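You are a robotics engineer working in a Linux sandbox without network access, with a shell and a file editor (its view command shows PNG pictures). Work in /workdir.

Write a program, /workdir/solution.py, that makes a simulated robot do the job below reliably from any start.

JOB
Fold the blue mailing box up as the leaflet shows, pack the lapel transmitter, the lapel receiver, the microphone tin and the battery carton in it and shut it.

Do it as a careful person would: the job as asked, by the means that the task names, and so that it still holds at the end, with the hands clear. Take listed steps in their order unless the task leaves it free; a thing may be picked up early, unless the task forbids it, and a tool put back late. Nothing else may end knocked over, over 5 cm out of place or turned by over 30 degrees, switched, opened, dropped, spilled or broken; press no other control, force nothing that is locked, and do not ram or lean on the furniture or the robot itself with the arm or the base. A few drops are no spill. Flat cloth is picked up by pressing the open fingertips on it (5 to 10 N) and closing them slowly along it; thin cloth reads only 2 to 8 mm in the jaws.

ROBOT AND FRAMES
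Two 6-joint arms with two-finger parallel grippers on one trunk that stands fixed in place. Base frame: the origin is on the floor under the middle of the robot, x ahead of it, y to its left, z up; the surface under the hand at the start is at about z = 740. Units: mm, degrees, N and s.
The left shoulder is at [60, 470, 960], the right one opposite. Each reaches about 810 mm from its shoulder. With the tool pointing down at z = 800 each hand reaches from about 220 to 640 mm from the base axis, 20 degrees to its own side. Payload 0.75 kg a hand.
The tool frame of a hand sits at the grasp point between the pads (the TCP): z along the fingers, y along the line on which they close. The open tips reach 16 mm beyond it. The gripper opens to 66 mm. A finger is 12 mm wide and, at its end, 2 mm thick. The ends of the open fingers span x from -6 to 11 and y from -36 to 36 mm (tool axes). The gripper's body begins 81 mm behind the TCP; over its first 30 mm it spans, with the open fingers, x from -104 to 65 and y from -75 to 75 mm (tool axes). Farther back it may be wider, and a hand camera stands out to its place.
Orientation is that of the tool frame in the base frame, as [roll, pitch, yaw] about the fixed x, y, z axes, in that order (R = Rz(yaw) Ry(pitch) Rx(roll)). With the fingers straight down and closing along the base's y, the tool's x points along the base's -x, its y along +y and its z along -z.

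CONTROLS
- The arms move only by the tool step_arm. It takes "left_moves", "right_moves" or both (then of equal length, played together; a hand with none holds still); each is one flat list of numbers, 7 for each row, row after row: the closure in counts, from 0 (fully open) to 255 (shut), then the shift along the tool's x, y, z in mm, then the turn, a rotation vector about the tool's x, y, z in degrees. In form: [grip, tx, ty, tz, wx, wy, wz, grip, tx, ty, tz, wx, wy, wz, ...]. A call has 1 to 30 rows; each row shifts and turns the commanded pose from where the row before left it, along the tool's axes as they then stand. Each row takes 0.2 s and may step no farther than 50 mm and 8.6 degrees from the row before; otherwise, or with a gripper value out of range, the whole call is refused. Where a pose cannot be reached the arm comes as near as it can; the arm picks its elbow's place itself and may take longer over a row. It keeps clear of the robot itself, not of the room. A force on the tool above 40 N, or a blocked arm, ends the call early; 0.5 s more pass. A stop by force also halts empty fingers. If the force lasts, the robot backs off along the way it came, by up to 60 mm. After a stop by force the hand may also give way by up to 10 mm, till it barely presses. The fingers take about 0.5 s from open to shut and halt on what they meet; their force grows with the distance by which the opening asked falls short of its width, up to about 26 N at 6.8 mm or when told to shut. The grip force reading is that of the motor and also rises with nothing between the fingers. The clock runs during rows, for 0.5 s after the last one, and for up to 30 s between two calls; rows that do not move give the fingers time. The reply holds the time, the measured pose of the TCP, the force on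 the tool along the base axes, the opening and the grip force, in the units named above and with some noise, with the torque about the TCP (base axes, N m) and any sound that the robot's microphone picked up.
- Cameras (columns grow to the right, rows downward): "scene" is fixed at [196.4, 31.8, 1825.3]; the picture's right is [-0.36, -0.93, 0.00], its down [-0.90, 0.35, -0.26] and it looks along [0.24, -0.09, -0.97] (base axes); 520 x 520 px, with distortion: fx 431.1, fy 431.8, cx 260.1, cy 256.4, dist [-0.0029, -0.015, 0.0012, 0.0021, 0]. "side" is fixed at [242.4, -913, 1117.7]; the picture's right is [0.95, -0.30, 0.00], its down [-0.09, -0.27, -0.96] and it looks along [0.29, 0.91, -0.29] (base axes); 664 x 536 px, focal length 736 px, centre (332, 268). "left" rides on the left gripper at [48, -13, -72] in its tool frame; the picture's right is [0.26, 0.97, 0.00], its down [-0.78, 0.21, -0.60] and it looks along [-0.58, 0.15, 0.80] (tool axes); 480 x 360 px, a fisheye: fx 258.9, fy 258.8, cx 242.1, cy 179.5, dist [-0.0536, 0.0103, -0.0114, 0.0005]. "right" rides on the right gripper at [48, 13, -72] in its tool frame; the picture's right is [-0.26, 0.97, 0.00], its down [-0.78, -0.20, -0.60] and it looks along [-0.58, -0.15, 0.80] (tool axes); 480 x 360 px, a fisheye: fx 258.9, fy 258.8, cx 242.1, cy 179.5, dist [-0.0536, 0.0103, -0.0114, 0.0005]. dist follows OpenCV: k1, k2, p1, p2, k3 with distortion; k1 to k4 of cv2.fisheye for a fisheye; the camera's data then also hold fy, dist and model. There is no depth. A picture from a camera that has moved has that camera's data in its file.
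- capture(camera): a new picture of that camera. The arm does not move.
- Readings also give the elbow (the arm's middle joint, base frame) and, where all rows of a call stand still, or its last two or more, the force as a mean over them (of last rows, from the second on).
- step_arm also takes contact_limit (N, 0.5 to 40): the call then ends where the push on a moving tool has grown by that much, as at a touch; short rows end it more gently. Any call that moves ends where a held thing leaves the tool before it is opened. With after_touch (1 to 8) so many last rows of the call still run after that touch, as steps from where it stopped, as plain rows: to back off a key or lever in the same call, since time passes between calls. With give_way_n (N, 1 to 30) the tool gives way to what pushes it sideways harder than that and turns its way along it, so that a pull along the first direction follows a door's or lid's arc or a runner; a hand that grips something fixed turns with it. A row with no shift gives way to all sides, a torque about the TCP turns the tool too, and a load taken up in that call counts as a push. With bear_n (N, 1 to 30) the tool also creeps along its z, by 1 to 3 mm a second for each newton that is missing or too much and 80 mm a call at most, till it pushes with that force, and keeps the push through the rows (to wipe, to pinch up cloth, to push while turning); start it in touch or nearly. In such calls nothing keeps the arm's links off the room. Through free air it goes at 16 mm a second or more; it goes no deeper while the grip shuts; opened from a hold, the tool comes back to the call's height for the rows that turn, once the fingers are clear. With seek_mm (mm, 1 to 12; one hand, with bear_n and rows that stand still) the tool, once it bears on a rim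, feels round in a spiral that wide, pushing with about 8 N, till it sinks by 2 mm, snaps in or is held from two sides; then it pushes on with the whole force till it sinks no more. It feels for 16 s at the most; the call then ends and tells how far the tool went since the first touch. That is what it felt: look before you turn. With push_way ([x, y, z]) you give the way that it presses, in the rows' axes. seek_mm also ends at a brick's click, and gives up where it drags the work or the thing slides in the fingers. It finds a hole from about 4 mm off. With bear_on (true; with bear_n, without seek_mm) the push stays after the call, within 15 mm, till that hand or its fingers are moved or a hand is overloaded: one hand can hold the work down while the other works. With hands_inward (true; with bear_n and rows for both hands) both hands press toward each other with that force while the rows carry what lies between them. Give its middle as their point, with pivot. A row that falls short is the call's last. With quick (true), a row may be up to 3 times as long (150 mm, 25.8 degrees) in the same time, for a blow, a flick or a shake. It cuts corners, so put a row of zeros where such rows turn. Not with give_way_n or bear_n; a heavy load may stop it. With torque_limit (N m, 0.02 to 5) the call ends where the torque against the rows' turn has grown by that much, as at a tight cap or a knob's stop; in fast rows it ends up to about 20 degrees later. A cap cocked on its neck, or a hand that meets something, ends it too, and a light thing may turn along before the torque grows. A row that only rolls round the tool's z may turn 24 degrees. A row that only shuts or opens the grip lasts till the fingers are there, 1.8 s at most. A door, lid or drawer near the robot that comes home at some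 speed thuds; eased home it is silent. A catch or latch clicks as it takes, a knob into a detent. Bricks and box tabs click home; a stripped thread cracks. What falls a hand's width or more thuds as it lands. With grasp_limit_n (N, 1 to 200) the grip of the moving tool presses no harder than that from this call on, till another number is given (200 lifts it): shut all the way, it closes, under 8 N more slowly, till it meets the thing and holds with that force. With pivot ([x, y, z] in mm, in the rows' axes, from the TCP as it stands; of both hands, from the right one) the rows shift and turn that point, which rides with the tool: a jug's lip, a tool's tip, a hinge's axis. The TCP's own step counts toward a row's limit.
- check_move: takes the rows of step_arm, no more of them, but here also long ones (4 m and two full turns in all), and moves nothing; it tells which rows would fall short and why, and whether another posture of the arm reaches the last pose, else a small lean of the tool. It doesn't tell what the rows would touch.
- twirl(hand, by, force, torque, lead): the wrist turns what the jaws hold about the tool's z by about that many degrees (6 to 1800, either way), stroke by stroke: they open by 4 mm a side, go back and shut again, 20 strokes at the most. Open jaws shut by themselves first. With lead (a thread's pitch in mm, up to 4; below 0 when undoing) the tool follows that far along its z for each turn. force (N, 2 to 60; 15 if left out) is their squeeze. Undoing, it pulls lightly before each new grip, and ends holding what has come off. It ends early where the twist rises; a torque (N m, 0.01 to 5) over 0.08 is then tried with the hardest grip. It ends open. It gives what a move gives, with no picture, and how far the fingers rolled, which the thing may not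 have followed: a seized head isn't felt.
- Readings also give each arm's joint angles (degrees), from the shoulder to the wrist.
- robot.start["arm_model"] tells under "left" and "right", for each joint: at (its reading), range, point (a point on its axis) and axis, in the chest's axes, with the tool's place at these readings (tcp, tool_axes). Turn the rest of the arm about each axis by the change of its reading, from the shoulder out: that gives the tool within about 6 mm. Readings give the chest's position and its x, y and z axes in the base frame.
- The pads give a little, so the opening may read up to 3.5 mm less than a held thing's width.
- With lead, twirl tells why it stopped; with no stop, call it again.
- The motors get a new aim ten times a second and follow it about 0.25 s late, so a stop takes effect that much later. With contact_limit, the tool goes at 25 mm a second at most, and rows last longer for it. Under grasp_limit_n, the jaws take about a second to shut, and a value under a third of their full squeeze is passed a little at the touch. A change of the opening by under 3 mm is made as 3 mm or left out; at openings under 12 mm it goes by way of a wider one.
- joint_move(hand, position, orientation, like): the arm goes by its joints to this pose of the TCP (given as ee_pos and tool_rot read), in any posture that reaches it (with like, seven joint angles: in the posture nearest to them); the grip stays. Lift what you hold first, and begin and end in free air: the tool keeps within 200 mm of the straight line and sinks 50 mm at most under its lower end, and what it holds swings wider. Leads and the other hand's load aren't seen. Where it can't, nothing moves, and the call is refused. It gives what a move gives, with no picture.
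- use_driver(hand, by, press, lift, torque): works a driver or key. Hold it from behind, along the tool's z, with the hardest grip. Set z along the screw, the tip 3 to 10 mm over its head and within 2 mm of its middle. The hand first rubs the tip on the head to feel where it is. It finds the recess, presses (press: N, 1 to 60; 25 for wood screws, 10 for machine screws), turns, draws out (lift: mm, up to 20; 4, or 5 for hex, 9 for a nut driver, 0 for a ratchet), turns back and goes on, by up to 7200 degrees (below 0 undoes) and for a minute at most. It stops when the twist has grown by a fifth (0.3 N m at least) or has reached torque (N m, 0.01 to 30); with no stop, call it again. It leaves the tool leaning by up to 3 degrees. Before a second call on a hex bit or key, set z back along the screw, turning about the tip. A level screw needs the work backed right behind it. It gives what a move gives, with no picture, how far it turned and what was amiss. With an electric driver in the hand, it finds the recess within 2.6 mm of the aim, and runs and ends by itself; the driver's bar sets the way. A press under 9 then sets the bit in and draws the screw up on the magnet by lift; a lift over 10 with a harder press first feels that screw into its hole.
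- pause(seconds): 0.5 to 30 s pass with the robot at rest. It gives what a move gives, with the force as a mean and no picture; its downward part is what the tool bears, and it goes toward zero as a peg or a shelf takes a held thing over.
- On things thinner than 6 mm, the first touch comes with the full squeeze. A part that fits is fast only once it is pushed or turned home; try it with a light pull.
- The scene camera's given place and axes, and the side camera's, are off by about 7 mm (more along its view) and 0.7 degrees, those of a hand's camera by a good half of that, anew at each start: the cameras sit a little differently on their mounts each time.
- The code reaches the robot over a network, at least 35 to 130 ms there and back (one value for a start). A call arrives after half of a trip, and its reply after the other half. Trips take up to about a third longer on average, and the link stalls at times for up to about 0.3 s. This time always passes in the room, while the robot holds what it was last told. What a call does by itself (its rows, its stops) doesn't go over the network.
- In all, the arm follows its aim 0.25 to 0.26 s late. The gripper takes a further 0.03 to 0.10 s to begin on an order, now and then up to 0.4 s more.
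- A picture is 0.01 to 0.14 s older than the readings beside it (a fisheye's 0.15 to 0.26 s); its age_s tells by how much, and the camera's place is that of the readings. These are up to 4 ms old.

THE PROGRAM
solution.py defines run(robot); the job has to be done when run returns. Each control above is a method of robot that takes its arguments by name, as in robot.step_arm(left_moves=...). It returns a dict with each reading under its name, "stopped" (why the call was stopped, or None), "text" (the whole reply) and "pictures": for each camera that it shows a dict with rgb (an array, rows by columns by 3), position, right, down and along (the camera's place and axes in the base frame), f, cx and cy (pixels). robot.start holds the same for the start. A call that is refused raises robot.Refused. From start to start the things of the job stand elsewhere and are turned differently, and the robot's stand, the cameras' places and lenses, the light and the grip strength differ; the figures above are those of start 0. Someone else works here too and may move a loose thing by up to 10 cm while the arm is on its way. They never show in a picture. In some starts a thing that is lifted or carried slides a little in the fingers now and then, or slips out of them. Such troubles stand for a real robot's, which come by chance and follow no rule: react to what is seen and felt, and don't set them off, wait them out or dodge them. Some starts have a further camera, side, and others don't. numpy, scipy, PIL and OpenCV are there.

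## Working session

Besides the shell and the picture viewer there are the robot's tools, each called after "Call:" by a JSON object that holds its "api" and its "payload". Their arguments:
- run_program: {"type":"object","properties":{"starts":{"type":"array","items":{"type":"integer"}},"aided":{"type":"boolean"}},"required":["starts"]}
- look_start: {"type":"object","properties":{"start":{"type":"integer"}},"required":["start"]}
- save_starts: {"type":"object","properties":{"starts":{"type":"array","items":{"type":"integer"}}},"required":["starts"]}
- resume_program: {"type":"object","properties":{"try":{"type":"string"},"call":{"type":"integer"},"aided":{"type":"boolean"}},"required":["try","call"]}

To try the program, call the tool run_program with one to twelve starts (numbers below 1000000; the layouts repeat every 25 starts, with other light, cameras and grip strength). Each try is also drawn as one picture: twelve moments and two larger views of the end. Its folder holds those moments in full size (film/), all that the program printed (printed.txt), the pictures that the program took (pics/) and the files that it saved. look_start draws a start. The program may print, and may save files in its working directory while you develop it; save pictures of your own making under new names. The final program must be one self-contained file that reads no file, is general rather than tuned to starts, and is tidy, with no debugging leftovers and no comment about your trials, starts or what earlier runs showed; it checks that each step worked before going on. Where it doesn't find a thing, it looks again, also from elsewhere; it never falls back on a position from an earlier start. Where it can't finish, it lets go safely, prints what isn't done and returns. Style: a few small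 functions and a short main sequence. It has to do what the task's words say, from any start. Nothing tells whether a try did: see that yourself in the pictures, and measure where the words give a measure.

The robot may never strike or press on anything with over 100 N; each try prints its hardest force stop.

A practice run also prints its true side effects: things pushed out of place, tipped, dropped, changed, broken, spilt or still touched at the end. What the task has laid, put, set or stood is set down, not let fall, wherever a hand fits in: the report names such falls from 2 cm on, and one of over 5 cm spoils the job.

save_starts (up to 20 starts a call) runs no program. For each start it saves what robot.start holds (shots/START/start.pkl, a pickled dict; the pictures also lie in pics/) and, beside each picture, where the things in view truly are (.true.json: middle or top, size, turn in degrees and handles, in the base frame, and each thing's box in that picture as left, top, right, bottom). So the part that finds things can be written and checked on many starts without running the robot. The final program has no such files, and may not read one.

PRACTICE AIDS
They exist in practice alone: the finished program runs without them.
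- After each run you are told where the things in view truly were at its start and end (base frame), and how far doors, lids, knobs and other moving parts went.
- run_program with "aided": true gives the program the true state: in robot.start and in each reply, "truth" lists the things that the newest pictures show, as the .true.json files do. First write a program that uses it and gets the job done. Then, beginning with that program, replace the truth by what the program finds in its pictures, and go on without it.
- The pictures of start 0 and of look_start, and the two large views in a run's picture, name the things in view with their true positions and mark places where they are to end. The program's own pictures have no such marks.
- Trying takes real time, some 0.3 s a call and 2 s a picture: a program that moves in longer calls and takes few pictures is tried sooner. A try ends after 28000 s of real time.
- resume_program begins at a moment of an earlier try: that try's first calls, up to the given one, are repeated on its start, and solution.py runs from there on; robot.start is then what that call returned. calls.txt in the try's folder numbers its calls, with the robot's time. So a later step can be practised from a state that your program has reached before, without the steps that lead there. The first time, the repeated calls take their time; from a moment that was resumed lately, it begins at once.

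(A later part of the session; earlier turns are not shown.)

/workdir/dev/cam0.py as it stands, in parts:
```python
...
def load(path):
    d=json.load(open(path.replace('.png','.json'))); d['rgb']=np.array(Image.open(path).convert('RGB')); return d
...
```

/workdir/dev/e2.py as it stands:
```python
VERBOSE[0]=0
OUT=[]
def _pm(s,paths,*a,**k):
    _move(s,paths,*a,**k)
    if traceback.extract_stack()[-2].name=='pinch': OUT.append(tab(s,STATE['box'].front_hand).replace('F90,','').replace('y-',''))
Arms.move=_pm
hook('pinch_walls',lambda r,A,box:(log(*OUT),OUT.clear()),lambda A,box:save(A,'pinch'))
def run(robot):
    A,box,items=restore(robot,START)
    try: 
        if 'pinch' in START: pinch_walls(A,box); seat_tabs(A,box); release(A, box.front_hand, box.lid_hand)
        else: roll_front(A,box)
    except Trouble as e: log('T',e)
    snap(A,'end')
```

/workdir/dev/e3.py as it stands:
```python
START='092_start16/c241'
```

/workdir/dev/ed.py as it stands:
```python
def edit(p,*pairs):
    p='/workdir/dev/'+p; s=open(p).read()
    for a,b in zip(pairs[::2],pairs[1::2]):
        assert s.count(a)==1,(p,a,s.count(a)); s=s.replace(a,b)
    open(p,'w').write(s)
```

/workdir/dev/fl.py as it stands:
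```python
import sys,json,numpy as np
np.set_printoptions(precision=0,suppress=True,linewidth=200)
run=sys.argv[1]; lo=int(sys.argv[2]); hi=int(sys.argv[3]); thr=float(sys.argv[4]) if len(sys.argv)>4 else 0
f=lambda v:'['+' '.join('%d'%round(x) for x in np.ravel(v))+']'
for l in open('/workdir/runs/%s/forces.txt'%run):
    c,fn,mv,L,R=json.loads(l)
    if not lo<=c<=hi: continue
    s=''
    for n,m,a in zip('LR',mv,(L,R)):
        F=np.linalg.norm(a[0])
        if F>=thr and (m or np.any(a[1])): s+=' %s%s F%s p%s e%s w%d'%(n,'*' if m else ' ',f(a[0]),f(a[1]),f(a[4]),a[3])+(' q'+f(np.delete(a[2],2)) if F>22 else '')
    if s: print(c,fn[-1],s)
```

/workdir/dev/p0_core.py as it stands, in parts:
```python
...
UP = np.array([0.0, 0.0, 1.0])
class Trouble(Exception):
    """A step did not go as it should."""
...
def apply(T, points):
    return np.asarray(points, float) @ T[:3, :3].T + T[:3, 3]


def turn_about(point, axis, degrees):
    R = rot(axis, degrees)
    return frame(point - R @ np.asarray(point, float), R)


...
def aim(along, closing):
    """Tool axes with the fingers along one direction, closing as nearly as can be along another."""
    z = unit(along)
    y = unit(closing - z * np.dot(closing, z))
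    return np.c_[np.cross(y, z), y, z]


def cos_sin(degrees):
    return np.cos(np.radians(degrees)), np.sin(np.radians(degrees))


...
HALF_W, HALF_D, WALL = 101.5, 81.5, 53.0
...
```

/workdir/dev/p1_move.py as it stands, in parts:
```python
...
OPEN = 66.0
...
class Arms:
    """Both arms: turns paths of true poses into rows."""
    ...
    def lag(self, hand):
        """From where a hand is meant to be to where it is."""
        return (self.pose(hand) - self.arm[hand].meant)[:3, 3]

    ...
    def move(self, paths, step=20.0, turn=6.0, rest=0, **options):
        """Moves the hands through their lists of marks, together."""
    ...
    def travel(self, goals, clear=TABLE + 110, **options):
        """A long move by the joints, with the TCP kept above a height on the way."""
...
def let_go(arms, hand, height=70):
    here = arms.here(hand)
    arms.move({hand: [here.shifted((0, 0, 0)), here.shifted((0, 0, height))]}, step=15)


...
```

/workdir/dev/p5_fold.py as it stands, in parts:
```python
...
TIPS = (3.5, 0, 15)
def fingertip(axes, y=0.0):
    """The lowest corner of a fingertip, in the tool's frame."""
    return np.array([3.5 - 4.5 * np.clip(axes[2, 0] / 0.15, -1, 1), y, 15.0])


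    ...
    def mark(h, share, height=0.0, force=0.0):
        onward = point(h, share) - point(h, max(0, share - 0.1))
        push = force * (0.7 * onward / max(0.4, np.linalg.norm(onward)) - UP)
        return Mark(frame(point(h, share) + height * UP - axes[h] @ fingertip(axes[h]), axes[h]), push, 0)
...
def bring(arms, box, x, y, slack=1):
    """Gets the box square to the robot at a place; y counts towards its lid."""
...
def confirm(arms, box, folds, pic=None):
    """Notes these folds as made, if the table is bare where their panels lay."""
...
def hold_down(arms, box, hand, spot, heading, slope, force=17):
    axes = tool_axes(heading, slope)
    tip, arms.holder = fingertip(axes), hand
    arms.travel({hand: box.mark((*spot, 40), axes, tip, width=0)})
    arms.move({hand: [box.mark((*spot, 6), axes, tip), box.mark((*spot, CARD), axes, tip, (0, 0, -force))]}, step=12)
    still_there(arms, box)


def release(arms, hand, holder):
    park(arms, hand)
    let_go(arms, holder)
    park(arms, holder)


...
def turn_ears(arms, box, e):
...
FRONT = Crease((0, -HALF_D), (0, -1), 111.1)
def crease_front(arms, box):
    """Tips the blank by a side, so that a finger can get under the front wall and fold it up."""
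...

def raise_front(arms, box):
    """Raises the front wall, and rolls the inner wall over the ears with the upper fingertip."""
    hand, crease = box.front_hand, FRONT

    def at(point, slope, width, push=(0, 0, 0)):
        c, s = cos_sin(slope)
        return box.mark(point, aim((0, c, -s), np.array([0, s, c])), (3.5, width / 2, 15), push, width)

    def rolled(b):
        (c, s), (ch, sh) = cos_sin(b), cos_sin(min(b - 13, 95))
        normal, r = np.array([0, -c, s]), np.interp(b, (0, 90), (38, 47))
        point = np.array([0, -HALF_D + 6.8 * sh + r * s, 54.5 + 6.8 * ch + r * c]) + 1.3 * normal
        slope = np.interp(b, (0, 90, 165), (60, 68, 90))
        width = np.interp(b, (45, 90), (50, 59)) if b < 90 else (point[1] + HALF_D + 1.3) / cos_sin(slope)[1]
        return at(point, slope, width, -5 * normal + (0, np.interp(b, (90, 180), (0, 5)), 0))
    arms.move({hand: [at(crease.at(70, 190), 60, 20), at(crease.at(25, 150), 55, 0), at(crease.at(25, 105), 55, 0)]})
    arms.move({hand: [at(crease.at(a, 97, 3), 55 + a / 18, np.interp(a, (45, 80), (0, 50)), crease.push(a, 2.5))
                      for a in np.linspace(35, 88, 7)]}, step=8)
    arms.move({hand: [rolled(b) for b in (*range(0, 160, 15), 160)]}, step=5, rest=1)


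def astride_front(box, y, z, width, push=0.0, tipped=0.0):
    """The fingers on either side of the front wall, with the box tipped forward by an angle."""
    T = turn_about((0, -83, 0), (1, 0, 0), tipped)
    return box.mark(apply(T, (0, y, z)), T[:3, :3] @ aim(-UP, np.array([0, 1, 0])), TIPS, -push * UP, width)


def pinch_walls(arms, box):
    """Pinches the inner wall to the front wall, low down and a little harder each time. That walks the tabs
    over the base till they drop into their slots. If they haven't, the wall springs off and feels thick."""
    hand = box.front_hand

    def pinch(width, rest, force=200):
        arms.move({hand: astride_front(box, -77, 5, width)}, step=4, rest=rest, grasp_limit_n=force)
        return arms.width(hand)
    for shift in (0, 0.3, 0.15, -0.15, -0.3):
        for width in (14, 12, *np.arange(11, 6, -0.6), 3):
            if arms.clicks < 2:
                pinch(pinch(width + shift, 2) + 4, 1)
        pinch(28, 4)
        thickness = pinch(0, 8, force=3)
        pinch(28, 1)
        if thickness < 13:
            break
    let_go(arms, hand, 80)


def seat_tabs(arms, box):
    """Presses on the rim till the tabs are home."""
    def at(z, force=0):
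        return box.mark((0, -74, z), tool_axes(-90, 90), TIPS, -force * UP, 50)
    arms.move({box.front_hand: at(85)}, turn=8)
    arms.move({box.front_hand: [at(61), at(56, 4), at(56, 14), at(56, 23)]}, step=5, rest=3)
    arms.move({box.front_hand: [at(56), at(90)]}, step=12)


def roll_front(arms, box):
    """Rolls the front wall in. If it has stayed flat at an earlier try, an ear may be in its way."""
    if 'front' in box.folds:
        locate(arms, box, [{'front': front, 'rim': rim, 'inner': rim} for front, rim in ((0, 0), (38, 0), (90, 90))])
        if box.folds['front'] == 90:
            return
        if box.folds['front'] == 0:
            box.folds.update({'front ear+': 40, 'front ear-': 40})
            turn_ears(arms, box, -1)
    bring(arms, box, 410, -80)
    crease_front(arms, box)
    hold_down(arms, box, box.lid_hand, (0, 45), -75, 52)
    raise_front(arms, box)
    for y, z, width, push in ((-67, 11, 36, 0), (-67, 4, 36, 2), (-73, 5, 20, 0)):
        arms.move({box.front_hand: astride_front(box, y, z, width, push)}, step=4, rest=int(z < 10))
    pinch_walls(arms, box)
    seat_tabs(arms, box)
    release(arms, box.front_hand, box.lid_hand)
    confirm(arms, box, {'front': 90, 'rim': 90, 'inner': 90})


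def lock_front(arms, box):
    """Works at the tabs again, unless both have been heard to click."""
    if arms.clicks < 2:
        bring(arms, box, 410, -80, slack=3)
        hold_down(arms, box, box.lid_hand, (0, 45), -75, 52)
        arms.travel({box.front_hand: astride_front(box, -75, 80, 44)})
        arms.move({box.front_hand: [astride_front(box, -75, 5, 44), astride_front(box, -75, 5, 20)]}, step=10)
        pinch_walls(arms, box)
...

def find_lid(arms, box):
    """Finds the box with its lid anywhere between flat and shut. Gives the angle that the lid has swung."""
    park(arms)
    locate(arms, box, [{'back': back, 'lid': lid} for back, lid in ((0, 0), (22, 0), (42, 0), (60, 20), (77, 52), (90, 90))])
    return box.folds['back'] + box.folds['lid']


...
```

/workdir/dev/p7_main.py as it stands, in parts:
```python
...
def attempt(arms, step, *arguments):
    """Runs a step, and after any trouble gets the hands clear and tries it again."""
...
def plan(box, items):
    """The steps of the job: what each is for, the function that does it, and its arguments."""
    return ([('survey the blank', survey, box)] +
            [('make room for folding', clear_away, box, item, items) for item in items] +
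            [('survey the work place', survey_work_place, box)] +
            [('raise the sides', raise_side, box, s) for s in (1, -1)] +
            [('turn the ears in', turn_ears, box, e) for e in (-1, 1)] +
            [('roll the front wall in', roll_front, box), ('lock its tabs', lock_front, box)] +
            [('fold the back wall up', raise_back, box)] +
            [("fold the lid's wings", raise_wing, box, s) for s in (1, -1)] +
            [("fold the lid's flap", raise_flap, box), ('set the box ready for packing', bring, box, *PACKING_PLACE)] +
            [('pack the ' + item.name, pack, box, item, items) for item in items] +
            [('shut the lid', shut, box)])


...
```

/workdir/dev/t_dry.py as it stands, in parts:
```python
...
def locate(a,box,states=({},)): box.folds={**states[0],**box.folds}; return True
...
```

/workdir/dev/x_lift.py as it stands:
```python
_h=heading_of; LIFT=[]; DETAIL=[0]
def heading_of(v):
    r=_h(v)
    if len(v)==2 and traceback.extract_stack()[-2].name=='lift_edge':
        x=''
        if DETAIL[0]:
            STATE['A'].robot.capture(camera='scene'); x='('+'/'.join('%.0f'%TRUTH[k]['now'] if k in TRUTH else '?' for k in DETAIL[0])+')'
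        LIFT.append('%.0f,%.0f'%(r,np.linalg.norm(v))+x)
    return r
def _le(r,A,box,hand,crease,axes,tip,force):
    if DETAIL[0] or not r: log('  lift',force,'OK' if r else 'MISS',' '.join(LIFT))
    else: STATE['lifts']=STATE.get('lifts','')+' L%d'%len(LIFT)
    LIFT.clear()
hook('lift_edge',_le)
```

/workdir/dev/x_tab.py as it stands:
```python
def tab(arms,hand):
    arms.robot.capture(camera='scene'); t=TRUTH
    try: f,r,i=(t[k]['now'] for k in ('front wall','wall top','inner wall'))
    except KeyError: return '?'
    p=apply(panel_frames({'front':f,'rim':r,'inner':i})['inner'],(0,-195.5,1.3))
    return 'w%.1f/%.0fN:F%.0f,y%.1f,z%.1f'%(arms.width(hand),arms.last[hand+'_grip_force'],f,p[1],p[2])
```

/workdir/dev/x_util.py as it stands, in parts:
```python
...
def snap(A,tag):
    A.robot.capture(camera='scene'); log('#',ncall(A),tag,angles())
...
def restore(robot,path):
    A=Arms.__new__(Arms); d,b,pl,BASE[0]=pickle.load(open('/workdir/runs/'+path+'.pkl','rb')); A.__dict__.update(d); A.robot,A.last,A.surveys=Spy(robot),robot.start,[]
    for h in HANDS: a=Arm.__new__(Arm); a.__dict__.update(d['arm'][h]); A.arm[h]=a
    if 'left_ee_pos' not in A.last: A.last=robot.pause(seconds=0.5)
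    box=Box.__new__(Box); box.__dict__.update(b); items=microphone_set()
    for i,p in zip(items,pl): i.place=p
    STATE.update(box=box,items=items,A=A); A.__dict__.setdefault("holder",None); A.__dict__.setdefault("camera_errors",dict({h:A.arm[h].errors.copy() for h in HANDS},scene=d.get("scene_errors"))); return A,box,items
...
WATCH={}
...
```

Call:
{"api": "resume_program", "payload": {"try": "092_start16", "call": 241, "aided": true}}

```text
start 16: the program ran to its end; ended at 679 s after 85 calls; force stops 0; side effects: none; picture: runs/099_start16/film.png
truly, at the start (base frame, mm): blue mailing box middle [479.0, 66.0, 741.0], turned 164.0 degrees; lapel transmitter middle [566.0, -394.0, 750.0], turned -9.0 degrees; blue mailing box inside top [479.0, 65.0, 743.0], turned 164.0 degrees; lapel receiver middle [376.0, -395.0, 750.0], turned -72.0 degrees; microphone tin middle [324.0, 358.0, 749.0], turned -9.0 degrees; battery carton middle [590.0, 309.0, 748.0], turned 67.0 degrees; blue mailing box right front ear middle [387.0, 206.0, 741.0], turned to -0.0 degrees (shut 90.0, open 0.0); blue mailing box right side middle [356.0, 103.0, 741.0], turned to 0.0 degrees (shut 90.0, open 0.0); blue mailing box front wall middle [510.0, 170.0, 741.0], turned to -0.0 degrees (shut 90.0, open 0.0); blue mailing box wall top middle [518.0, 199.0, 741.0], turned to -0.0 degrees (shut 90.0, open 0.0); blue mailing box inner wall middle [527.0, 227.0, 741.0], turned to -0.0 degrees (shut 90.0, open 0.0); blue mailing box right back ear middle [326.0, 0.0, 741.0], turned to 0.0 degrees (shut 90.0, open 0.0); blue mailing box right lid wing middle [306.0, -106.0, 741.0], turned to 0.0 degrees (shut 90.0, open 0.0); blue mailing box lid flap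 middle [392.0, -231.0, 741.0], turned to 0.0 degrees (shut 90.0, open 0.0); blue mailing box lid middle [419.0, -136.0, 741.0], turned to 0.0 degrees (shut 90.0, open 0.0); blue mailing box back wall middle [449.0, -37.0, 741.0], turned to -0.0 degrees (shut 90.0, open 0.0)
truly, at the end (base frame, mm): blue mailing box middle [415.0, 70.0, 741.0], turned -180.0 degrees; lapel transmitter middle [468.0, -442.0, 750.0], turned -50.0 degrees; blue mailing box inside top [415.0, 68.0, 743.0], turned -180.0 degrees; lapel receiver middle [366.0, -483.0, 750.0], turned -92.0 degrees; microphone tin middle [410.0, 436.0, 749.0], turned 14.0 degrees; battery carton middle [508.0, 439.0, 748.0], turned 49.0 degrees; blue mailing box lid flap middle [415.0, -240.0, 742.0], turned to 0.1 degrees (shut 90.0, open 0.0); blue mailing box right front ear middle [342.0, 148.0, 768.0], turned to 89.6 degrees (shut 90.0, open 0.0); blue mailing box wall top middle [414.0, 149.0, 794.0], turned to 90.5 degrees (shut 90.0, open 0.0); blue mailing box right lid wing middle [298.0, -145.0, 742.0], turned to 0.2 degrees (shut 90.0, open 0.0); blue mailing box front wall middle [414.0, 152.0, 768.0], turned to 89.5 degrees (shut 90.0, open 0.0); blue mailing box inner wall middle [414.0, 145.0, 768.0], turned to 88.7 degrees (shut 90.0, open 0.0); blue mailing box lid middle [415.0, -141.0, 742.0], turned to -0.1 degrees (shut 90.0, open 0.0); blue mailing box left front ear middle [486.0, 149.0, 768.0], turned to 89.6 degrees (shut 90.0, open 0.0); blue mailing box right side middle [313.0, 70.0, 768.0], turned to 90.1 degrees (shut 90.0, open 0.0)
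truly, parts that move: blue mailing box right front ear turns from 90 (shut) to 0 (open) degrees: -0 at the start, -69.4 to 154.4 on the way, 89.6 at the end; blue mailing box right side turns from 90 (shut) to 0 (open) degrees: 0 at the start, 0 to 158.1 on the way, 90.1 at the end; blue mailing box front wall turns from 90 (shut) to 0 (open) degrees: -0 at the start, -0 to 90.5 on the way, 89.5 at the end; blue mailing box wall top turns from 90 (shut) to 0 (open) degrees: -0 at the start, -0 to 97.5 on the way, 90.5 at the end; blue mailing box inner wall turns from 90 (shut) to 0 (open) degrees: -0 at the start, -0 to 106.5 on the way, 88.7 at the end; blue mailing box right back ear turns from 90 (shut) to 0 (open) degrees: 0 at the start, -69.4 to 153.4 on the way, 87.2 at the end; blue mailing box right lid wing turns from 90 (shut) to 0 (open) degrees: 0 at the start, 0 to 0.3 on the way, 0.2 at the end; blue mailing box lid flap turns from 90 (shut) to 0 (open) degrees: 0 at the start, 0 to 0.1 on the way, 0.1 at the end
```

```bash
cd /workdir; r=$(ls -d runs/* | tail -1); cat $r/log.txt | cut -c1-1500
```

```text
!! call 262 {'stopped in row 30 (left hand)': 'the held thing left the tool; the commanded pose is now the measured one'} stopped in row 30 (left hand): the held thing left the tool; the commanded pose 
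!! call 283 {'stopped in row 3 (left hand)': 'the held thing left the tool; the commanded pose is now the measured one'} stopped in row 3 (left hand): the held thing left the tool; the commanded pose i
!! call 304 {'heard': 'click, click'} None
w15.5/8N:F89,67.9,z3.2 w19.7/1N:F89,67.9,z3.2 w13.7/9N:69.9,z3.1 w17.5/1N:70.1,z3.1 w13.0/8N:70.6,z3.1 w17.2/1N:70.7,z3.1 w12.0/7N:71.6,z3.0 w16.1/0N:71.6,z3.0 w9.7/1N:74.9,z2.1 w13.7/0N:73.9,z2.1 w9.7/1N:75.1,z2.0 w13.7/0N:74.0,z2.0 w9.7/1N:74.9,z1.8 w13.6/0N:74.0,z1.8 w9.0/6N:75.2,z1.8 w13.0/0N:74.0,z1.8 w8.4/20N:75.2,z1.7 w12.5/0N:74.0,z1.8 w8.4/22N:75.3,z1.7 w12.7/1N:74.0,z1.7 w27.7/0N:74.0,z1.7 w9.1/5N:75.1,z1.7 w28.1/0N:74.0,z1.7
# 326 end [415.0, 70.0] -180.0 Fw=90 inw=89 LFear=90 RFear=90 Rside=90 wtop=90
```

```bash
cd /workdir; python3 - <<'E'
import re
p='dev/p5_fold.py'; s=open(p).read()
a=s.index('def pinch_walls'); b=s.index('def seat_tabs')
s=s[:a]+'''def pinch_walls(arms, box):
    """Pinches the inner wall to the front wall, which walks the tabs over
    the base to their slots, and rubs downwards to draw them in."""
    hand = box.front_hand

    def pinch(z, width, rest, push=0, force=200):
        arms.move({hand: astride_front(box, -77, z, width, push)}, step=4, rest=rest, grasp_limit_n=force)
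    for width in (14, 11):
        pinch(5, width, 2)
        pinch(5, arms.width(hand) + 4, 1)
    for force in (9, 9, 11, 13):
        if arms.clicks < 2:
            pinch(13, arms.width(hand) + 3, 1)
            pinch(13, 0, 3)
            pinch(4, 0, 3, 1.8 * force, force)
            pinch(6, 13, 1)
    pinch(6, 30, 1)
    let_go(arms, hand, 80)


'''+s[b:]
open(p,'w').write(s)
s=open('dev/e2.py').read().replace("replace('y-',''))","replace('y-','')+',e%.0f'%s.lag(STATE['box'].front_hand)[2])")
open('dev/e2.py','w').write(s)
E
echo "START='094_start12/pinch'" > dev/e3.py; dev/mk.sh dev/x_lift.py dev/x_tab.py dev/e2.py dev/e3.py
```

```text
(no output)
```

Call:
{"api": "resume_program", "payload": {"try": "094_start12", "call": 243, "aided": true}}

```text
start 12: the program ran to its end; ended at 600 s after 30 calls; force stops 0; side effects: none; picture: runs/100_start12/film.png
truly, at the start (base frame, mm): blue mailing box middle [438.0, -47.0, 741.0], turned -15.0 degrees; lapel transmitter middle [385.0, -338.0, 750.0], turned -3.0 degrees; blue mailing box inside top [438.0, -45.0, 743.0], turned -15.0 degrees; lapel receiver middle [473.0, -421.0, 750.0], turned -102.0 degrees; microphone tin middle [313.0, 323.0, 749.0], turned -106.0 degrees; battery carton middle [470.0, 432.0, 748.0], turned -41.0 degrees; blue mailing box left back ear middle [342.0, 90.0, 741.0], turned to 0.0 degrees (shut 90.0, open 0.0); blue mailing box left lid wing middle [379.0, 191.0, 741.0], turned to 0.0 degrees (shut 90.0, open 0.0); blue mailing box left side middle [314.0, -14.0, 741.0], turned to 0.0 degrees (shut 90.0, open 0.0); blue mailing box back wall middle [466.0, 58.0, 741.0], turned to -0.0 degrees (shut 90.0, open 0.0); blue mailing box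 inner wall middle [395.0, -209.0, 741.0], turned to -0.0 degrees (shut 90.0, open 0.0); blue mailing box wall top middle [402.0, -180.0, 741.0], turned to -0.0 degrees (shut 90.0, open 0.0); blue mailing box front wall middle [410.0, -152.0, 741.0], turned to -0.0 degrees (shut 90.0, open 0.0); blue mailing box lid middle [492.0, 157.0, 741.0], turned to 0.0 degrees (shut 90.0, open 0.0); blue mailing box left front ear middle [286.0, -118.0, 741.0], turned to -0.0 degrees (shut 90.0, open 0.0); blue mailing box right front ear middle [534.0, -184.0, 741.0], turned to -0.0 degrees (shut 90.0, open 0.0)
truly, at the end (base frame, mm): blue mailing box middle [424.0, -76.0, 741.0], turned -1.0 degrees; lapel transmitter middle [348.0, -442.0, 750.0], turned -53.0 degrees; blue mailing box inside top [424.0, -74.0, 743.0], turned -1.0 degrees; lapel receiver middle [473.0, -421.0, 750.0], turned -102.0 degrees; microphone tin middle [365.0, 437.0, 749.0], turned -114.0 degrees; battery carton middle [470.0, 432.0, 748.0], turned -41.0 degrees; blue mailing box lid flap middle [430.0, 234.0, 742.0], turned to 0.2 degrees (shut 90.0, open 0.0); blue mailing box left lid wing middle [311.0, 141.0, 742.0], turned to 0.2 degrees (shut 90.0, open 0.0); blue mailing box wall top middle [422.0, -154.0, 795.0], turned to 89.3 degrees (shut 90.0, open 0.0); blue mailing box front wall middle [422.0, -157.0, 768.0], turned to 89.5 degrees (shut 90.0, open 0.0); blue mailing box inner wall middle [422.0, -150.0, 769.0], turned to 90.0 degrees (shut 90.0, open 0.0); blue mailing box lid middle [428.0, 136.0, 742.0], turned to -0.2 degrees (shut 90.0, open 0.0); blue mailing box left side middle [322.0, -74.0, 768.0], turned to 90.2 degrees (shut 90.0, open 0.0)
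truly, parts that move: blue mailing box left back ear turns from 90 (shut) to 0 (open) degrees: 0 at the start, 0 to 85.3 on the way, 85.3 at the end; blue mailing box left lid wing turns from 90 (shut) to 0 (open) degrees: 0 at the start, 0 to 0.2 on the way, 0.2 at the end; blue mailing box left side turns from 90 (shut) to 0 (open) degrees: 0 at the start, 0 to 90.2 on the way, 90.2 at the end; blue mailing box back wall turns from 90 (shut) to 0 (open) degrees: -0 at the start, -0 to 0.2 on the way, 0.2 at the end; blue mailing box inner wall turns from 90 (shut) to 0 (open) degrees: -0 at the start, -0 to 111 on the way, 90 at the end; blue mailing box wall top turns from 90 (shut) to 0 (open) degrees: -0 at the start, -0 to 89.4 on the way, 89.3 at the end; blue mailing box front wall turns from 90 (shut) to 0 (open) degrees: -0 at the start, -0 to 90.5 on the way, 89.5 at the end; blue mailing box lid turns from 90 (shut) to 0 (open) degrees: 0 at the start, -0.3 to 0 on the way, -0.2 at the end
```

```bash
cd /workdir; r=$(ls -d runs/* | tail -1); cat $r/log.txt | cut -c1-1500
```

```text
!! call 256 {'heard': 'click, click'} None
w15.2/8N:F89,68.1,z3.2,e-2 w19.5/0N:F89,68.2,z3.2,e-2 w12.9/7N:71.0,z3.1,e-2 w16.8/1N:70.9,z3.1,e-1 w19.9/0N:70.9,z3.1,e-2 w8.2/33N:75.2,z2.9,e-2 w9.0/9N:75.2,z1.6,e-2 w12.5/0N:73.9,z1.6,e-2 w30.4/0N:73.9,z1.6,e-1
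# 273 end [424.0, -76.0] -1.0 Fw=90 inw=90 Lside=90 wtop=89
```

```bash
cd /workdir; python3 - <<'E'
p='dev/p5_fold.py'; s=open(p).read()
a=s.index('def raise_front'); b=s.index('def pinch_walls')
s=s[:a]+'''def astride_front(box, y, z, width, push=0.0, tipped=0.0):
    """The fingers on either side of the front wall, with the box tipped forward by an angle."""
    T = turn_about((0, -83, 0), (1, 0, 0), tipped)
    return box.mark(apply(T, (0, y, z)), T[:3, :3] @ aim(-UP, np.array([0, 1, 0])), TIPS, -push * UP, width)


def roll_walls(arms, box):
    """Raises the front wall, and rolls the inner wall over the ears with the upper fingertip."""
    hand, bent = box.front_hand, box.folds.get('rim', 0) > 0

    def at(point, slope, width, push=(0, 0, 0)):
        c, s = cos_sin(slope)
        return box.mark(point, aim((0, c, -s), np.array([0, s, c])), (3.5, width / 2, 15), push, width)

    def rolled(b):
        (c, s), (ch, sh) = cos_sin(b), cos_sin(min(b - 13, 95))
        normal, r = np.array([0, -c, s]), np.interp(b, (0, 90), (38, 47))
        point = np.array([0, -HALF_D + 6.8 * sh + r * s, 54.5 + 6.8 * ch + r * c]) + 1.3 * normal
        slope = np.interp(b, (0, 90, 165), (60, 68, 90))
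        width = np.interp(b, (45, 90), (50, 59)) if b < 90 else (point[1] + HALF_D + 1.3) / cos_sin(slope)[1]
        return at(point, slope, width, -5 * normal + (0, np.interp(b, (90, 180), (0, 5)), 0))
    if bent:
        arms.travel({hand: at((0, -90, 110), 55, OPEN)})
        arms.move({hand: [at((0, -90, 66), 55, OPEN), at((0, -30, 66), 55, OPEN, (0, 2, 0))]}, step=8)
    else:
        arms.move({hand: [at(FRONT.at(70, 190), 60, 20), at(FRONT.at(25, 150), 55, 0), at(FRONT.at(25, 105), 55, 0)]})
        arms.move({hand: [at(FRONT.at(a, 97, 3), 55 + a / 18, np.interp(a, (45, 80), (0, 50)), FRONT.push(a, 2.5))
                          for a in np.linspace(35, 88, 7)]}, step=8)
    arms.move({hand: [rolled(b) for b in (*range(90 * bent, 160, 15), 160)]}, step=5, rest=1)
    for y, z, width, push in ((-67, 11, 36, 0), (-67, 4, 36, 2), (-73, 5, 20, 0)):
        arms.move({hand: astride_front(box, y, z, width, push)}, step=4, rest=int(z < 10))


'''+s[b:]
a=s.index('def roll_front'); b=s.index('def find_lid')
s=s[:a]+'''def roll_front(arms, box):
    """Rolls the front wall in and locks its tabs. It goes on from where an earlier
    try has left the wall; if that has stayed flat, an ear may be in its way."""
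    hand, holder = box.front_hand, box.lid_hand
    if 'front' in box.folds:
        states = ((0, 0, 0), (38, 0, 0), (50, 54, 65), (90, 90, 90))
        locate(arms, box, [dict(zip(('front', 'rim', 'inner'), angles)) for angles in states])
        if box.folds['front'] == 0:
            box.folds.update({'front ear+': 40, 'front ear-': 40})
            turn_ears(arms, box, -1)
    bring(arms, box, 410, -80)
    if not box.folds.get('rim'):
        crease_front(arms, box)
    hold_down(arms, box, holder, (0, 45), -75, 52)
    if box.folds['front'] < 90:
        roll_walls(arms, box)
    else:
        arms.travel({hand: astride_front(box, -75, 80, 44)})
        arms.move({hand: [astride_front(box, -75, 5, 44), astride_front(box, -75, 5, 20)]}, step=10)
    pinch_walls(arms, box)
    seat_tabs(arms, box)
    release(arms, hand, holder)
    confirm(arms, box, {'front': 90, 'rim': 90, 'inner': 90})
    if arms.clicks < 2:
        raise Trouble('the tabs do not click into their slots')


'''+s[b:]
open(p,'w').write(s)
import sys; sys.path.insert(0,'dev')
from ed import edit
edit('p7_main.py',"""            [('roll the front wall in', roll_front, box), ('lock its tabs', lock_front, box)] +
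            [('fold the back wall up', raise_back, box)] +""","""            [('roll the front wall in and lock its tabs', roll_front, box), ('fold the back wall up', raise_back, box)] +""")
E
cat > dev/e4.py <<'E'
VERBOSE[0]=1
Arms.move=_wmove
for f in ('roll_walls',): WATCH[f]=['scene']
def run(robot):
    A,box,items=restore(robot,START); box.folds.setdefault('front',40)
    attempt(A,roll_front,box); snap(A,'end')
E
echo "START='096_start12/end'" > dev/e3.py; dev/mk.sh dev/x_lift.py dev/e4.py dev/e3.py; python3 -c "
import pickle;print(pickle.load(open('runs/096_start12/end.pkl','rb'))[3])"; tail -3 runs/096_start12/calls.txt
```

```text
286
284 610.5 s joint_move
285 611.3 s step_arm
286 611.4 s capture
```

Call:
{"api": "resume_program", "payload": {"try": "096_start12", "call": 286, "aided": true}}

```text
start 12: the program crashed; ended at 1076 s after 254 calls; force stops 4, the hardest at 44 N; side effects: none; picture: runs/101_start12/film.png
truly, at the start (base frame, mm): blue mailing box middle [438.0, -47.0, 741.0], turned -15.0 degrees; lapel transmitter middle [385.0, -338.0, 750.0], turned -3.0 degrees; blue mailing box inside top [438.0, -45.0, 743.0], turned -15.0 degrees; lapel receiver middle [473.0, -421.0, 750.0], turned -102.0 degrees; microphone tin middle [313.0, 323.0, 749.0], turned -106.0 degrees; battery carton middle [470.0, 432.0, 748.0], turned -41.0 degrees; blue mailing box left back ear middle [342.0, 90.0, 741.0], turned to 0.0 degrees (shut 90.0, open 0.0); blue mailing box left lid wing middle [379.0, 191.0, 741.0], turned to 0.0 degrees (shut 90.0, open 0.0); blue mailing box left side middle [314.0, -14.0, 741.0], turned to 0.0 degrees (shut 90.0, open 0.0); blue mailing box back wall middle [466.0, 58.0, 741.0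], turned to -0.0 degrees (shut 90.0, open 0.0); blue mailing box inner wall middle [395.0, -209.0, 741.0], turned to -0.0 degrees (shut 90.0, open 0.0); blue mailing box wall top middle [402.0, -180.0, 741.0], turned to -0.0 degrees (shut 90.0, open 0.0); blue mailing box front wall middle [410.0, -152.0, 741.0], turned to -0.0 degrees (shut 90.0, open 0.0); blue mailing box lid middle [492.0, 157.0, 741.0], turned to 0.0 degrees (shut 90.0, open 0.0); blue mailing box left front ear middle [286.0, -118.0, 741.0], turned to -0.0 degrees (shut 90.0, open 0.0); blue mailing box right front ear middle [534.0, -184.0, 741.0], turned to -0.0 degrees (shut 90.0, open 0.0)
truly, at the end (base frame, mm): blue mailing box middle [416.0, -87.0, 741.0], turned -9.0 degrees; lapel transmitter middle [348.0, -442.0, 750.0], turned -53.0 degrees; blue mailing box inside top [417.0, -85.0, 743.0], turned -9.0 degrees; lapel receiver middle [473.0, -421.0, 750.0], turned -102.0 degrees; microphone tin middle [365.0, 437.0, 749.0], turned -114.0 degrees; battery carton middle [470.0, 432.0, 748.0], turned -41.0 degrees; blue mailing box wall top middle [397.0, -206.0, 781.0], turned to 32.9 degrees (shut 90.0, open 0.0); blue mailing box inner wall middle [400.0, -186.0, 798.0], turned to 71.1 degrees (shut 90.0, open 0.0); blue mailing box front wall middle [400.0, -186.0, 760.0], turned to 42.9 degrees (shut 90.0, open 0.0); blue mailing box left front ear middle [333.0, -153.0, 768.0], turned to 87.7 degrees (shut 90.0, open 0.0); blue mailing box lid flap middle [466.0, 219.0, 753.0], turned to 0.4 degrees (shut 90.0, open 0.0); blue mailing box left lid wing middle [335.0, 144.0, 749.0], turned to 0.2 degrees (shut 90.0, open 0.0); blue mailing box right front ear middle [475.0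, -177.0, 768.0], turned to 87.5 degrees (shut 90.0, open 0.0); blue mailing box lid middle [450.0, 122.0, 749.0], turned to -1.5 degrees (shut 90.0, open 0.0); blue mailing box left side middle [316.0, -70.0, 768.0], turned to 90.4 degrees (shut 90.0, open 0.0)
truly, parts that move: blue mailing box left back ear turns from 90 (shut) to 0 (open) degrees: 0 at the start, 0 to 85.3 on the way, 74.3 at the end; blue mailing box left lid wing turns from 90 (shut) to 0 (open) degrees: 0 at the start, 0 to 0.2 on the way, 0.2 at the end; blue mailing box left side turns from 90 (shut) to 0 (open) degrees: 0 at the start, 0 to 92 on the way, 90.4 at the end; blue mailing box back wall turns from 90 (shut) to 0 (open) degrees: -0 at the start, -0.2 to 22 on the way, 4 at the end; blue mailing box inner wall turns from 90 (shut) to 0 (open) degrees: -0 at the start, -0 to 121.2 on the way, 71.1 at the end; blue mailing box wall top turns from 90 (shut) to 0 (open) degrees: -0 at the start, -0 to 87.2 on the way, 32.9 at the end; blue mailing box front wall turns from 90 (shut) to 0 (open) degrees: -0 at the start, -0 to 90.5 on the way, 42.9 at the end; blue mailing box lid turns from 90 (shut) to 0 (open) degrees: 0 at the start, -1.5 to 0.1 on the way, -1.5 at the end
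Traceback (most recent call last):
  File "solution.py", line 1535, in attempt
    return step(arms, *arguments)
  File "solution.py", line 1650, in logged
    try: r=step(arms,*a)
           ~~~~^^^^^^^^^
  File "solution.py", line 1363, in roll_front
    confirm(arms, box, {'front': 90, 'rim': 90, 'inner': 90})
    ~~~~~~~^^^^^^^^^^^^^^^^^^^^^^^^^^^^^^^^^^^^^^^^^^^^^^^^^^
  File "solution.py", line 1099, in confirm
    raise Trouble('the %s has not stayed folded' % panel.strip('+-'))
<run_path>.Trouble: the front has not stayed folded

During handling of the above exception, another exception occurred:

Traceback (most recent call last):
  File "solution.py", line 1701, in run
    attempt(A,roll_front,box); snap(A,'end')
    ~~~~~~~^^^^^^^^^^^^^^^^^^
  File "solution.py", line 1653, in attempt
    return _attempt(arms,logged,*a)
  File "solution.py", line 1539, in attempt
    raise Trouble(trouble)
<run_path>.Trouble: the front has not stayed folded
```

```bash
cd /workdir; r=$(ls -d runs/* | tail -1); cat $r/log.txt | cut -c1-200; python3 dev/fl.py 092_start18 508 540 | cut -c1-170; sed -n '/> 508 shut/,$p' runs/092_start18/log.txt | cut -c1-220 | tail -22
```

```text
> 286 roll_front
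  fit scene [417.1 -72.6  -0.5] err [-8.9  1.4  0.3]  | 
  fit scene [417.3 -72.5  -0.4] err [-8.7  1.5  0.4]  | 
  drag [417.3 -72.5  -0.4] -> [410. -80.   0.]
  fit scene [412.2 -79.4  -0.5] err [-8.8  1.6  0.5]  | 
  fit scene [412.9 -79.8  -0.5] err [-8.1  2.2  0.6]  | 
# 299 roll_walls w [65.9] [421.0, -82.0] -1.0 Fw=82 inw=66 LBear=85 Lside=90 RBear=87 Rside=90 wtop=51
# 301 roll_walls w [42.1] [421.0, -82.0] -1.0 Fw=78 inw=117 LBear=85 Lside=91 RBear=87 Rside=91 wtop=5
# 303 roll_walls w [42.1] [421.0, -82.0] -1.0 Fw=80 inw=118 LBear=85 Lside=92 RBear=87 Rside=91 wtop=5
# 305 roll_walls w [40.2] [421.0, -82.0] -1.0 Fw=82 inw=121 LBear=85 Lside=92 RBear=87 Rside=91 wtop=5
# 307 roll_walls w [39.8] [421.0, -82.0] -1.0 Fw=82 inw=121 LBear=85 Lside=92 RBear=87 Rside=91 wtop=5
!! call 327 {'stopped in row 2 (right hand)': 'the force on the tool passed its limit at 42 N (the readings are from after stopped in row 2 (right hand): the force on the tool passed its limit at 42 N
  fit scene [406.2 -84.  -10.5] err [-8.8  3.   0.2]  | 
  covered front 0.99
TROUBLE 342 Trouble('the front has not stayed folded') [415.0, -87.0] -11.0 Fw=41 inw=71 LFear=88 Lside=91 RFear=88 wtop=33
> 346 roll_front
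  fit scene [406.  -84.5 -10.5] err [-9.   2.5  0.2]  | 
  fit scene [405.9 -84.4 -10.5] err [-9.1  2.6  0.2]  | 
  drag [405.9 -84.4 -10.5] -> [410. -80.   0.]
  fit scene [404.5 -78.3  -5.2] err [-9.5  1.7 -0.1]  | 
  drag [404.5 -78.3  -5.2] -> [410. -80.   0.]
  fit scene [405.5 -78.2  -4.8] err [-9.5  1.8  0.3]  | 
  drag [405.5 -78.2  -4.8] -> [410. -80.   0.]
  fit scene [406.2 -77.9  -4.3] err [-9.8  2.1 -0. ]  | 
  fit scene [406.8 -77.7  -4.4] err [-9.2  2.3 -0. ]  | 
# 369 roll_walls w [65.9] [416.0, -80.0] -5.0 Fw=80 inw=71 LBear=76 Lside=91 RBear=87 Rside=91 wtop=33
# 371 roll_walls w [42.5] [416.0, -80.0] -5.0 Fw=70 inw=108 LBear=76 Lside=92 RBear=87 Rside=91 wtop=12
# 373 roll_walls w [42.5] [416.0, -80.0] -5.0 Fw=74 inw=108 LBear=76 Lside=92 RBear=87 Rside=91 wtop=10
# 375 roll_walls w [41.7] [416.0, -80.0] -5.0 Fw=75 inw=111 LBear=76 Lside=92 RBear=87 Rside=91 wtop=10
# 377 roll_walls w [41.3] [416.0, -80.0] -5.0 Fw=75 inw=111 LBear=76 Lside=92 RBear=87 Rside=91 wtop=10
!! call 396 {'stopped in row 7 (right hand)': 'the force on the tool passed its limit at 41 N (the readings are from after stopped in row 7 (right hand): the force on the tool passed its limit at 41 N
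!! call 397 {'stopped in row 5 (right hand)': 'the force on the tool passed its limit at 40 N (the readings are from after stopped in row 5 (right hand): the force on the tool passed its limit at 40 N
TROUBLE 397 Trouble('stopped in row 5 (right hand): the force on the tool passed its limit at 40 N (the readings are from after the stop); the commanded pose is n [416.0, -80.0] -5.0 Fw=75 inw=111 LBe
> 405 roll_front
  fit scene [407.7 -78.8  -4.5] err [-9.3  2.2  0.3]  | 
  fit scene [407.7 -78.8  -4.5] err [-9.3  2.2  0.3]  | 
  drag [407.7 -78.8  -4.5] -> [410. -80.   0.]
  fit scene [408.4 -78.5  -3.8] err [-9.6  1.5  0.2]  | 
  drag [408.4 -78.5  -3.8] -> [410. -80.   0.]
  fit scene [408.8 -78.1  -3.6] err [-9.2  1.9  0.2]  | 
  fit scene [408.9 -77.5  -3.6] err [-10.1   2.5  -0. ]  | 
# 423 roll_walls w [65.9] [419.0, -80.0] -4.0 Fw=80 inw=71 LBear=76 Lside=92 RBear=87 Rside=91 wtop=33
# 425 roll_walls w [42.5] [419.0, -81.0] -4.0 Fw=72 inw=110 LBear=76 Lside=92 RBear=87 Rside=92 wtop=10
# 427 roll_walls w [42.5] [419.0, -81.0] -4.0 Fw=74 inw=110 LBear=76 Lside=92 RBear=87 Rside=92 wtop=10
# 429 roll_walls w [42.1] [419.0, -81.0] -4.0 Fw=74 inw=111 LBear=76 Lside=92 RBear=87 Rside=92 wtop=10
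# 431 roll_walls w [42.1] [419.0, -81.0] -4.0 Fw=74 inw=111 LBear=76 Lside=92 RBear=87 Rside=92 wtop=10
!! call 451 {'stopped in row 2 (right hand)': 'the force on the tool passed its limit at 44 N (the readings are from after stopped in row 2 (right hand): the force on the tool passed its limit at 44 N
  fit scene [404.4 -84.  -13. ] err [-8.6  2.   0.2]  | 
  covered front 0.98
TROUBLE 466 Trouble('the front has not stayed folded') [413.0, -86.0] -13.0 Fw=42 inw=71 LFear=88 Lside=90 RFear=88 wtop=33
> 470 roll_front
  fit scene [404.1 -84.2 -13. ] err [-8.9  1.8  0.1]  | 
  fit scene [404.  -84.1 -13. ] err [-9.   1.9  0.1]  | 
  drag [404.  -84.1 -13. ] -> [410. -80.   0.]
  fit scene [409.4 -76.4  -6.8] err [-8.6  1.6  0.2]  | 
  drag [409.4 -76.4  -6.8] -> [410. -80.   0.]
  fit scene [409.7 -77.1  -6.3] err [-9.3  1.9  0.3]  | 
  drag [409.7 -77.1  -6.3] -> [410. -80.   0.]
  fit scene [410.  -77.2  -5.9] err [-9.   1.8  0.3]  | 
  fit scene [410.4 -77.3  -6. ] err [-9.6  2.7  0.2]  | 
# 493 roll_walls w [65.9] [420.0, -80.0] -6.0 Bw=2 Fw=78 inw=71 LBear=77 Lside=90 RBear=87 Rside=91 wtop=33
# 495 roll_walls w [42.9] [420.0, -80.0] -6.0 Bw=2 Fw=70 inw=108 LBear=77 Lside=91 RBear=87 Rside=91 wtop=12
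# 497 roll_walls w [42.9] [420.0, -80.0] -6.0 Bw=2 Fw=74 inw=107 LBear=77 Lside=91 RBear=87 Rside=91 wtop=10
# 499 roll_walls w [41.7] [420.0, -80.0] -6.0 Bw=2 Fw=75 inw=111 LBear=77 Lside=91 RBear=87 Rside=91 wtop=10
# 501 roll_walls w [41.7] [420.0, -80.0] -6.0 Bw=2 Fw=74 inw=111 LBear=77 Lside=91 RBear=87 Rside=91 wtop=10
!! call 524 {'stopped in row 3 (right hand)': 'the held thing left the tool; the commanded pose is now the measured one'} stopped in row 3 (right hand): the held thing left the tool; the commanded pos
  fit scene [407.7 -84.   -8.9] err [-8.3  3.   0.2]  | 
  covered front 0.97
TROUBLE 536 Trouble('the front has not stayed folded') [416.0, -87.0] -9.0 Fw=43 inw=71 LFear=88 Lside=90 RFear=88 wtop=33
508 _tm  L* F[4 -2 2] p[0 0 0] e[-2 1 1] w66
511 _tm  R* F[-2 -2 3] p[0 0 0] e[-6 -6 -1] w40
512 _tm  R* F[-1 -2 7] p[0 0 -4] e[-7 -6 -4] w39
513 _tm  R* F[0 -2 20] p[0 2 -18] e[-6 -6 -4] w39
514 _tm  L* F[1 -2 3] p[0 0 0] e[-3 1 4] w34 R  F[0 -1 20] p[0 2 -18] e[-6 -6 -4] w39
515 _tm  L* F[-1 4 4] p[0 0 0] e[0 1 4] w2 R  F[0 -2 20] p[0 2 -18] e[-6 -6 -4] w39
516 _tm  L* F[-4 10 -2] p[0 0 0] e[0 2 2] w2 R  F[-2 -3 21] p[0 2 -18] e[-6 -7 -4] w39
517 _tm  L* F[0 0 -6] p[0 0 0] e[0 3 4] w33 R  F[-2 -2 19] p[0 2 -18] e[-6 -6 -5] w39
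519 _tm  L* F[-3 0 4] p[0 0 0] e[-2 4 4] w0 R  F[-1 -3 19] p[0 2 -18] e[-6 -6 -5] w39
520 _tm  L* F[-6 6 0] p[0 -1 0] e[1 2 4] w0 R  F[-1 -7 21] p[0 2 -18] e[-1 -13 -5] w39 q[32 32 106 63 39 -112]
521 _tm  L* F[-7 7 0] p[0 -1 0] e[1 2 4] w0 R  F[-2 -7 21] p[0 2 -18] e[-1 -13 -5] w39 q[32 32 106 63 39 -112]
522 _tm  L* F[-6 7 3] p[0 -1 -1] e[0 1 5] w0 R  F[-1 -7 22] p[0 2 -18] e[-1 -13 -6] w39 q[32 32 106 63 39 -112]
523 _tm  L  F[-4 9 2] p[0 -1 -1] e[0 1 4] w0 R* F[7 3 -5] p[0 0 0] e[-1 -5 1] w40
525 _tm  L  F[-4 6 2] p[0 -1 -1] e[0 1 4] w0 R* F[-4 -3 2] p[0 0 0] e[-2 -6 1] w0
526 _tm  L* F[-5 7 4] p[0 -1 -2] e[-1 0 4] w0
527 _tm  L  F[-6 8 6] p[0 -1 -2] e[0 0 5] w0 R* F[-8 -11 0] p[0 4 0] e[-3 -9 -3] w0
528 _tm  L* F[-6 10 10] p[0 -1 -4] e[1 0 10] w0 R* F[-2 -5 -4] p[0 4 0] e[-2 -8 -3] w0
530 _tm  L* F[-8 13 13] p[0 -1 -4] e[2 1 13] w0 R* F[1 -4 -3] p[0 4 0] e[-2 -8 -3] w0
532 _tm  L* F[-5 8 11] p[0 -1 -4] e[2 0 12] w0 R* F[6 1 -6] p[0 4 0] e[-2 -7 -3] w0
534 _tm  L  F[-1 3 4] p[0 -1 -4] e[2 0 4] w0 R* F[8 6 -5] p[0 0 0] e[-2 -4 2] w0
535 _tm  L* F[1 0 12] p[0 0 -7] e[1 1 6] w0
536 _tm  L* F[3 -2 -5] p[0 0 0] e[0 0 6] w0
537 _tm  R* F[5 0 1] p[0 0 0] e[0 -5 1] w0
538 _tm  L* F[-7 12 1] p[0 0 0] e[4 3 6] w0
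539 _tm  L* F[-4 5 13] p[0 0 -9] e[2 2 6] w0
> 508 shut
529 tuck B/L/F 90 63 93 w 88 88 [416.0, -38.0] 0 | [ 2. 11. 91.] e [ 1.  0. 10.] | [ -2. -74.  60.] e [-2. -8. -3.]
531 tuck B/L/F 90 63 93 w 88 88 [417.0, -38.0] 0 | [ 2. 11. 91.] e [ 2.  1. 13.] | [ -2. -75.  60.] e [-2. -8. -3.]
533 tuck B/L/F 90 68 98 w 88 88 [417.0, -39.0] 0 | [ 2.  8. 85.] e [ 2. -0. 12.] | [ -3. -75.  60.] e [-2. -7. -3.]
TROUBLE 540 Trouble('the lid does not go down') [417.0, -39.0] -1.0 Bw=90 Fw=90 inw=91 LFear=90 Lwing=88 lid=68 flap=98 RFear=90 Rwing=88 wtop=88
> 544 shut
TROUBLE 549 Trouble('the box has moved') [418.0, -40.0] -1.0 Fw=90 inw=91 LBear=87 LFear=90 Lside=90 lid=54 RBear=87 RFear=90 Rside=90 wtop=88
> 553 shut
< ok 16s d0 [383.0, -156.0] -13.0 Fw=90 inw=90 LFear=90 Lwing=86 Lside=89 lid=51 flap=23 RFear=90 Rside=90 wtop=89
```

```bash
cd /workdir; python3 - <<'E'
import json
for l in open('runs/092_start18/forces.txt'):
    d=json.loads(l)
    if d[2][1] and (d[1][-2] in('park',) or 460<d[0]<483): print(d[0],d[1][:2],d[4][4],[round(a) for a in d[4][2]])
E
grep -c . runs/092_start18/log.txt; grep '!!' runs/092_start18/log.txt | cut -c1-200
```

```text
1 ['find_blank', 'park'] [-1.8, 1.1, -2.6] [3, -29, 0, 139, 0, 70, 3]
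5 ['find_blank', 'park'] [-2.5, 0.3, -2.9] [3, -29, 0, 139, 0, 70, 3]
33 ['survey_pictures', 'park'] [-0.8, 1.6, -1.0] [3, -29, 0, 139, 0, 70, 4]
35 ['find_item', 'park'] [-1.0, -0.4, -0.9] [4, -30, 0, 139, -2, 70, 4]
47 ['clear_away', 'park'] [-1.8, -0.5, -0.9] [4, -30, 0, 140, -2, 70, 3]
59 ['clear_away', 'park'] [-0.9, -0.3, -0.1] [4, -30, 0, 139, -2, 70, 3]
77 ['drag', 'park'] [-1.1, -2.4, -0.4] [3, -30, 0, 139, -2, 70, 3]
82 ['drag', 'park'] [-0.4, -2.7, -1.0] [3, -30, 0, 140, -2, 70, 3]
110 ['survey_pictures', 'park'] [-1.3, -0.6, -3.8] [4, -30, 0, 140, -2, 70, 3]
112 ['bring', 'park'] [-1.7, -0.7, -2.4] [3, -30, 0, 140, -2, 70, 3]
144 ['release', 'park'] [0.2, -1.9, -0.2] [3, -29, 0, 139, -2, 70, 3]
152 ['drag', 'park'] [-1.8, -1.2, -0.2] [3, -30, 0, 139, -2, 71, 3]
179 ['release', 'park'] [-1.3, -1.0, -1.0] [3, -30, 0, 139, -2, 70, 3]
199 ['release', 'park'] [-1.8, -0.3, 0.3] [3, -30, 0, 139, -2, 71, 3]
206 ['drag', 'park'] [-2.3, -4.2, -0.3] [2, -30, 0, 139, -2, 71, 2]
225 ['release', 'park'] [-0.7, -3.1, -0.3] [2, -29, 0, 139, -2, 70, 2]
230 ['drag', 'park'] [-0.3, -1.5, -0.3] [3, -30, 0, 139, -2, 70, 3]
273 ['release', 'park'] [-0.5, -2.2, 0.1] [3, -29, 0, 139, -2, 71, 3]
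282 ['drag', 'park'] [-0.7, -3.7, 0.2] [2, -29, 0, 139, -2, 71, 2]
299 ['find_lid', 'park'] [0.4, -4.1, 1.0] [2, -29, 0, 138, -2, 71, 2]
305 ['drag', 'park'] [-1.2, -3.3, 0.7] [3, -30, 0, 139, -2, 71, 3]
339 ['release', 'park'] [-0.3, -2.5, 1.4] [3, -29, 0, 138, -2, 71, 3]
345 ['drag', 'park'] [-0.9, -2.9, -0.1] [3, -29, 0, 139, -2, 71, 2]
374 ['release', 'park'] [-0.4, -3.7, -0.0] [2, -29, 0, 139, -2, 71, 2]
380 ['drag', 'park'] [0.5, -2.7, 1.4] [3, -30, 0, 138, -2, 71, 2]
401 ['release', 'park'] [0.9, -3.3, -1.1] [3, -29, 0, 139, -2, 70, 3]
406 ['retreat', 'park'] [-2.8, -2.6, -0.2] [3, -30, 0, 139, -2, 71, 2]
411 ['drag', 'park'] [-1.4, -3.5, 0.6] [3, -30, 0, 139, -3, 71, 2]
416 ['drag', 'park'] [-0.8, -3.9, 2.1] [2, -30, 0, 138, -2, 71, 2]
438 ['release', 'park'] [-0.7, -5.8, 1.5] [2, -30, 0, 139, -2, 71, 2]
444 ['drag', 'park'] [-0.6, -3.1, 3.3] [3, -30, 0, 138, -2, 71, 2]
449 ['drag', 'park'] [-1.4, -5.2, 1.3] [2, -30, 0, 139, -3, 71, 2]
461 ['pack', 'carry'] [-2.8, -2.9, 1.4] [52, 43, 0, 60, -10, 70, 53]
463 ['pack', 'park'] [-1.2, -3.7, 2.1] [2, -30, 0, 139, -2, 71, 2]
468 ['pack', 'find_item'] [0.3, -5.6, 2.0] [2, -33, 0, 141, -3, 67, 2]
470 ['find_item', 'park'] [-1.0, -4.2, 1.1] [2, -30, 0, 139, -2, 71, 2]
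472 ['carry', 'hover_over'] [-1.2, -3.4, 3.0] [-13, -2, 0, 132, 0, 40, -12]
474 ['pack', 'carry'] [-0.4, -3.6, 3.4] [-12, 19, 0, 132, 2, 19, -13]
475 ['pack', 'carry'] [0.5, -3.3, 3.5] [-12, 19, 0, 132, 2, 19, -13]
476 ['pack', 'carry'] [-5.9, -4.2, -1.7] [58, 37, 0, 80, -12, 58, 61]
477 ['carry', 'lower'] [-5.1, -4.6, 3.4] [58, 43, 0, 82, -13, 50, 63]
478 ['carry', 'leave'] [-4.8, -3.1, 1.8] [58, 44, 0, 82, -13, 49, 63]
479 ['carry', 'leave'] [-2.6, -6.1, 0.8] [59, 31, 0, 81, -11, 62, 62]
480 ['pack', 'carry'] [-2.9, -5.8, 1.4] [59, 31, 0, 81, -11, 62, 62]
482 ['pack', 'park'] [0.7, -4.8, 1.6] [2, -29, 0, 138, -2, 71, 2]
537 ['press_lid', 'park'] [-0.2, -5.4, 1.2] [2, -29, 0, 138, -2, 71, 2]
544 ['retreat', 'park'] [-1.6, -5.0, -0.5] [2, -29, 0, 139, -2, 71, 2]
553 ['retreat', 'park'] [2.3, -5.9, -0.7] [2, -29, 0, 138, -2, 70, 1]
559 ['press_lid', 'park'] [-1.6, -5.6, 1.5] [2, -30, 0, 139, -2, 71, 2]
70
!! call 271 {'heard': 'click, click'} None
```

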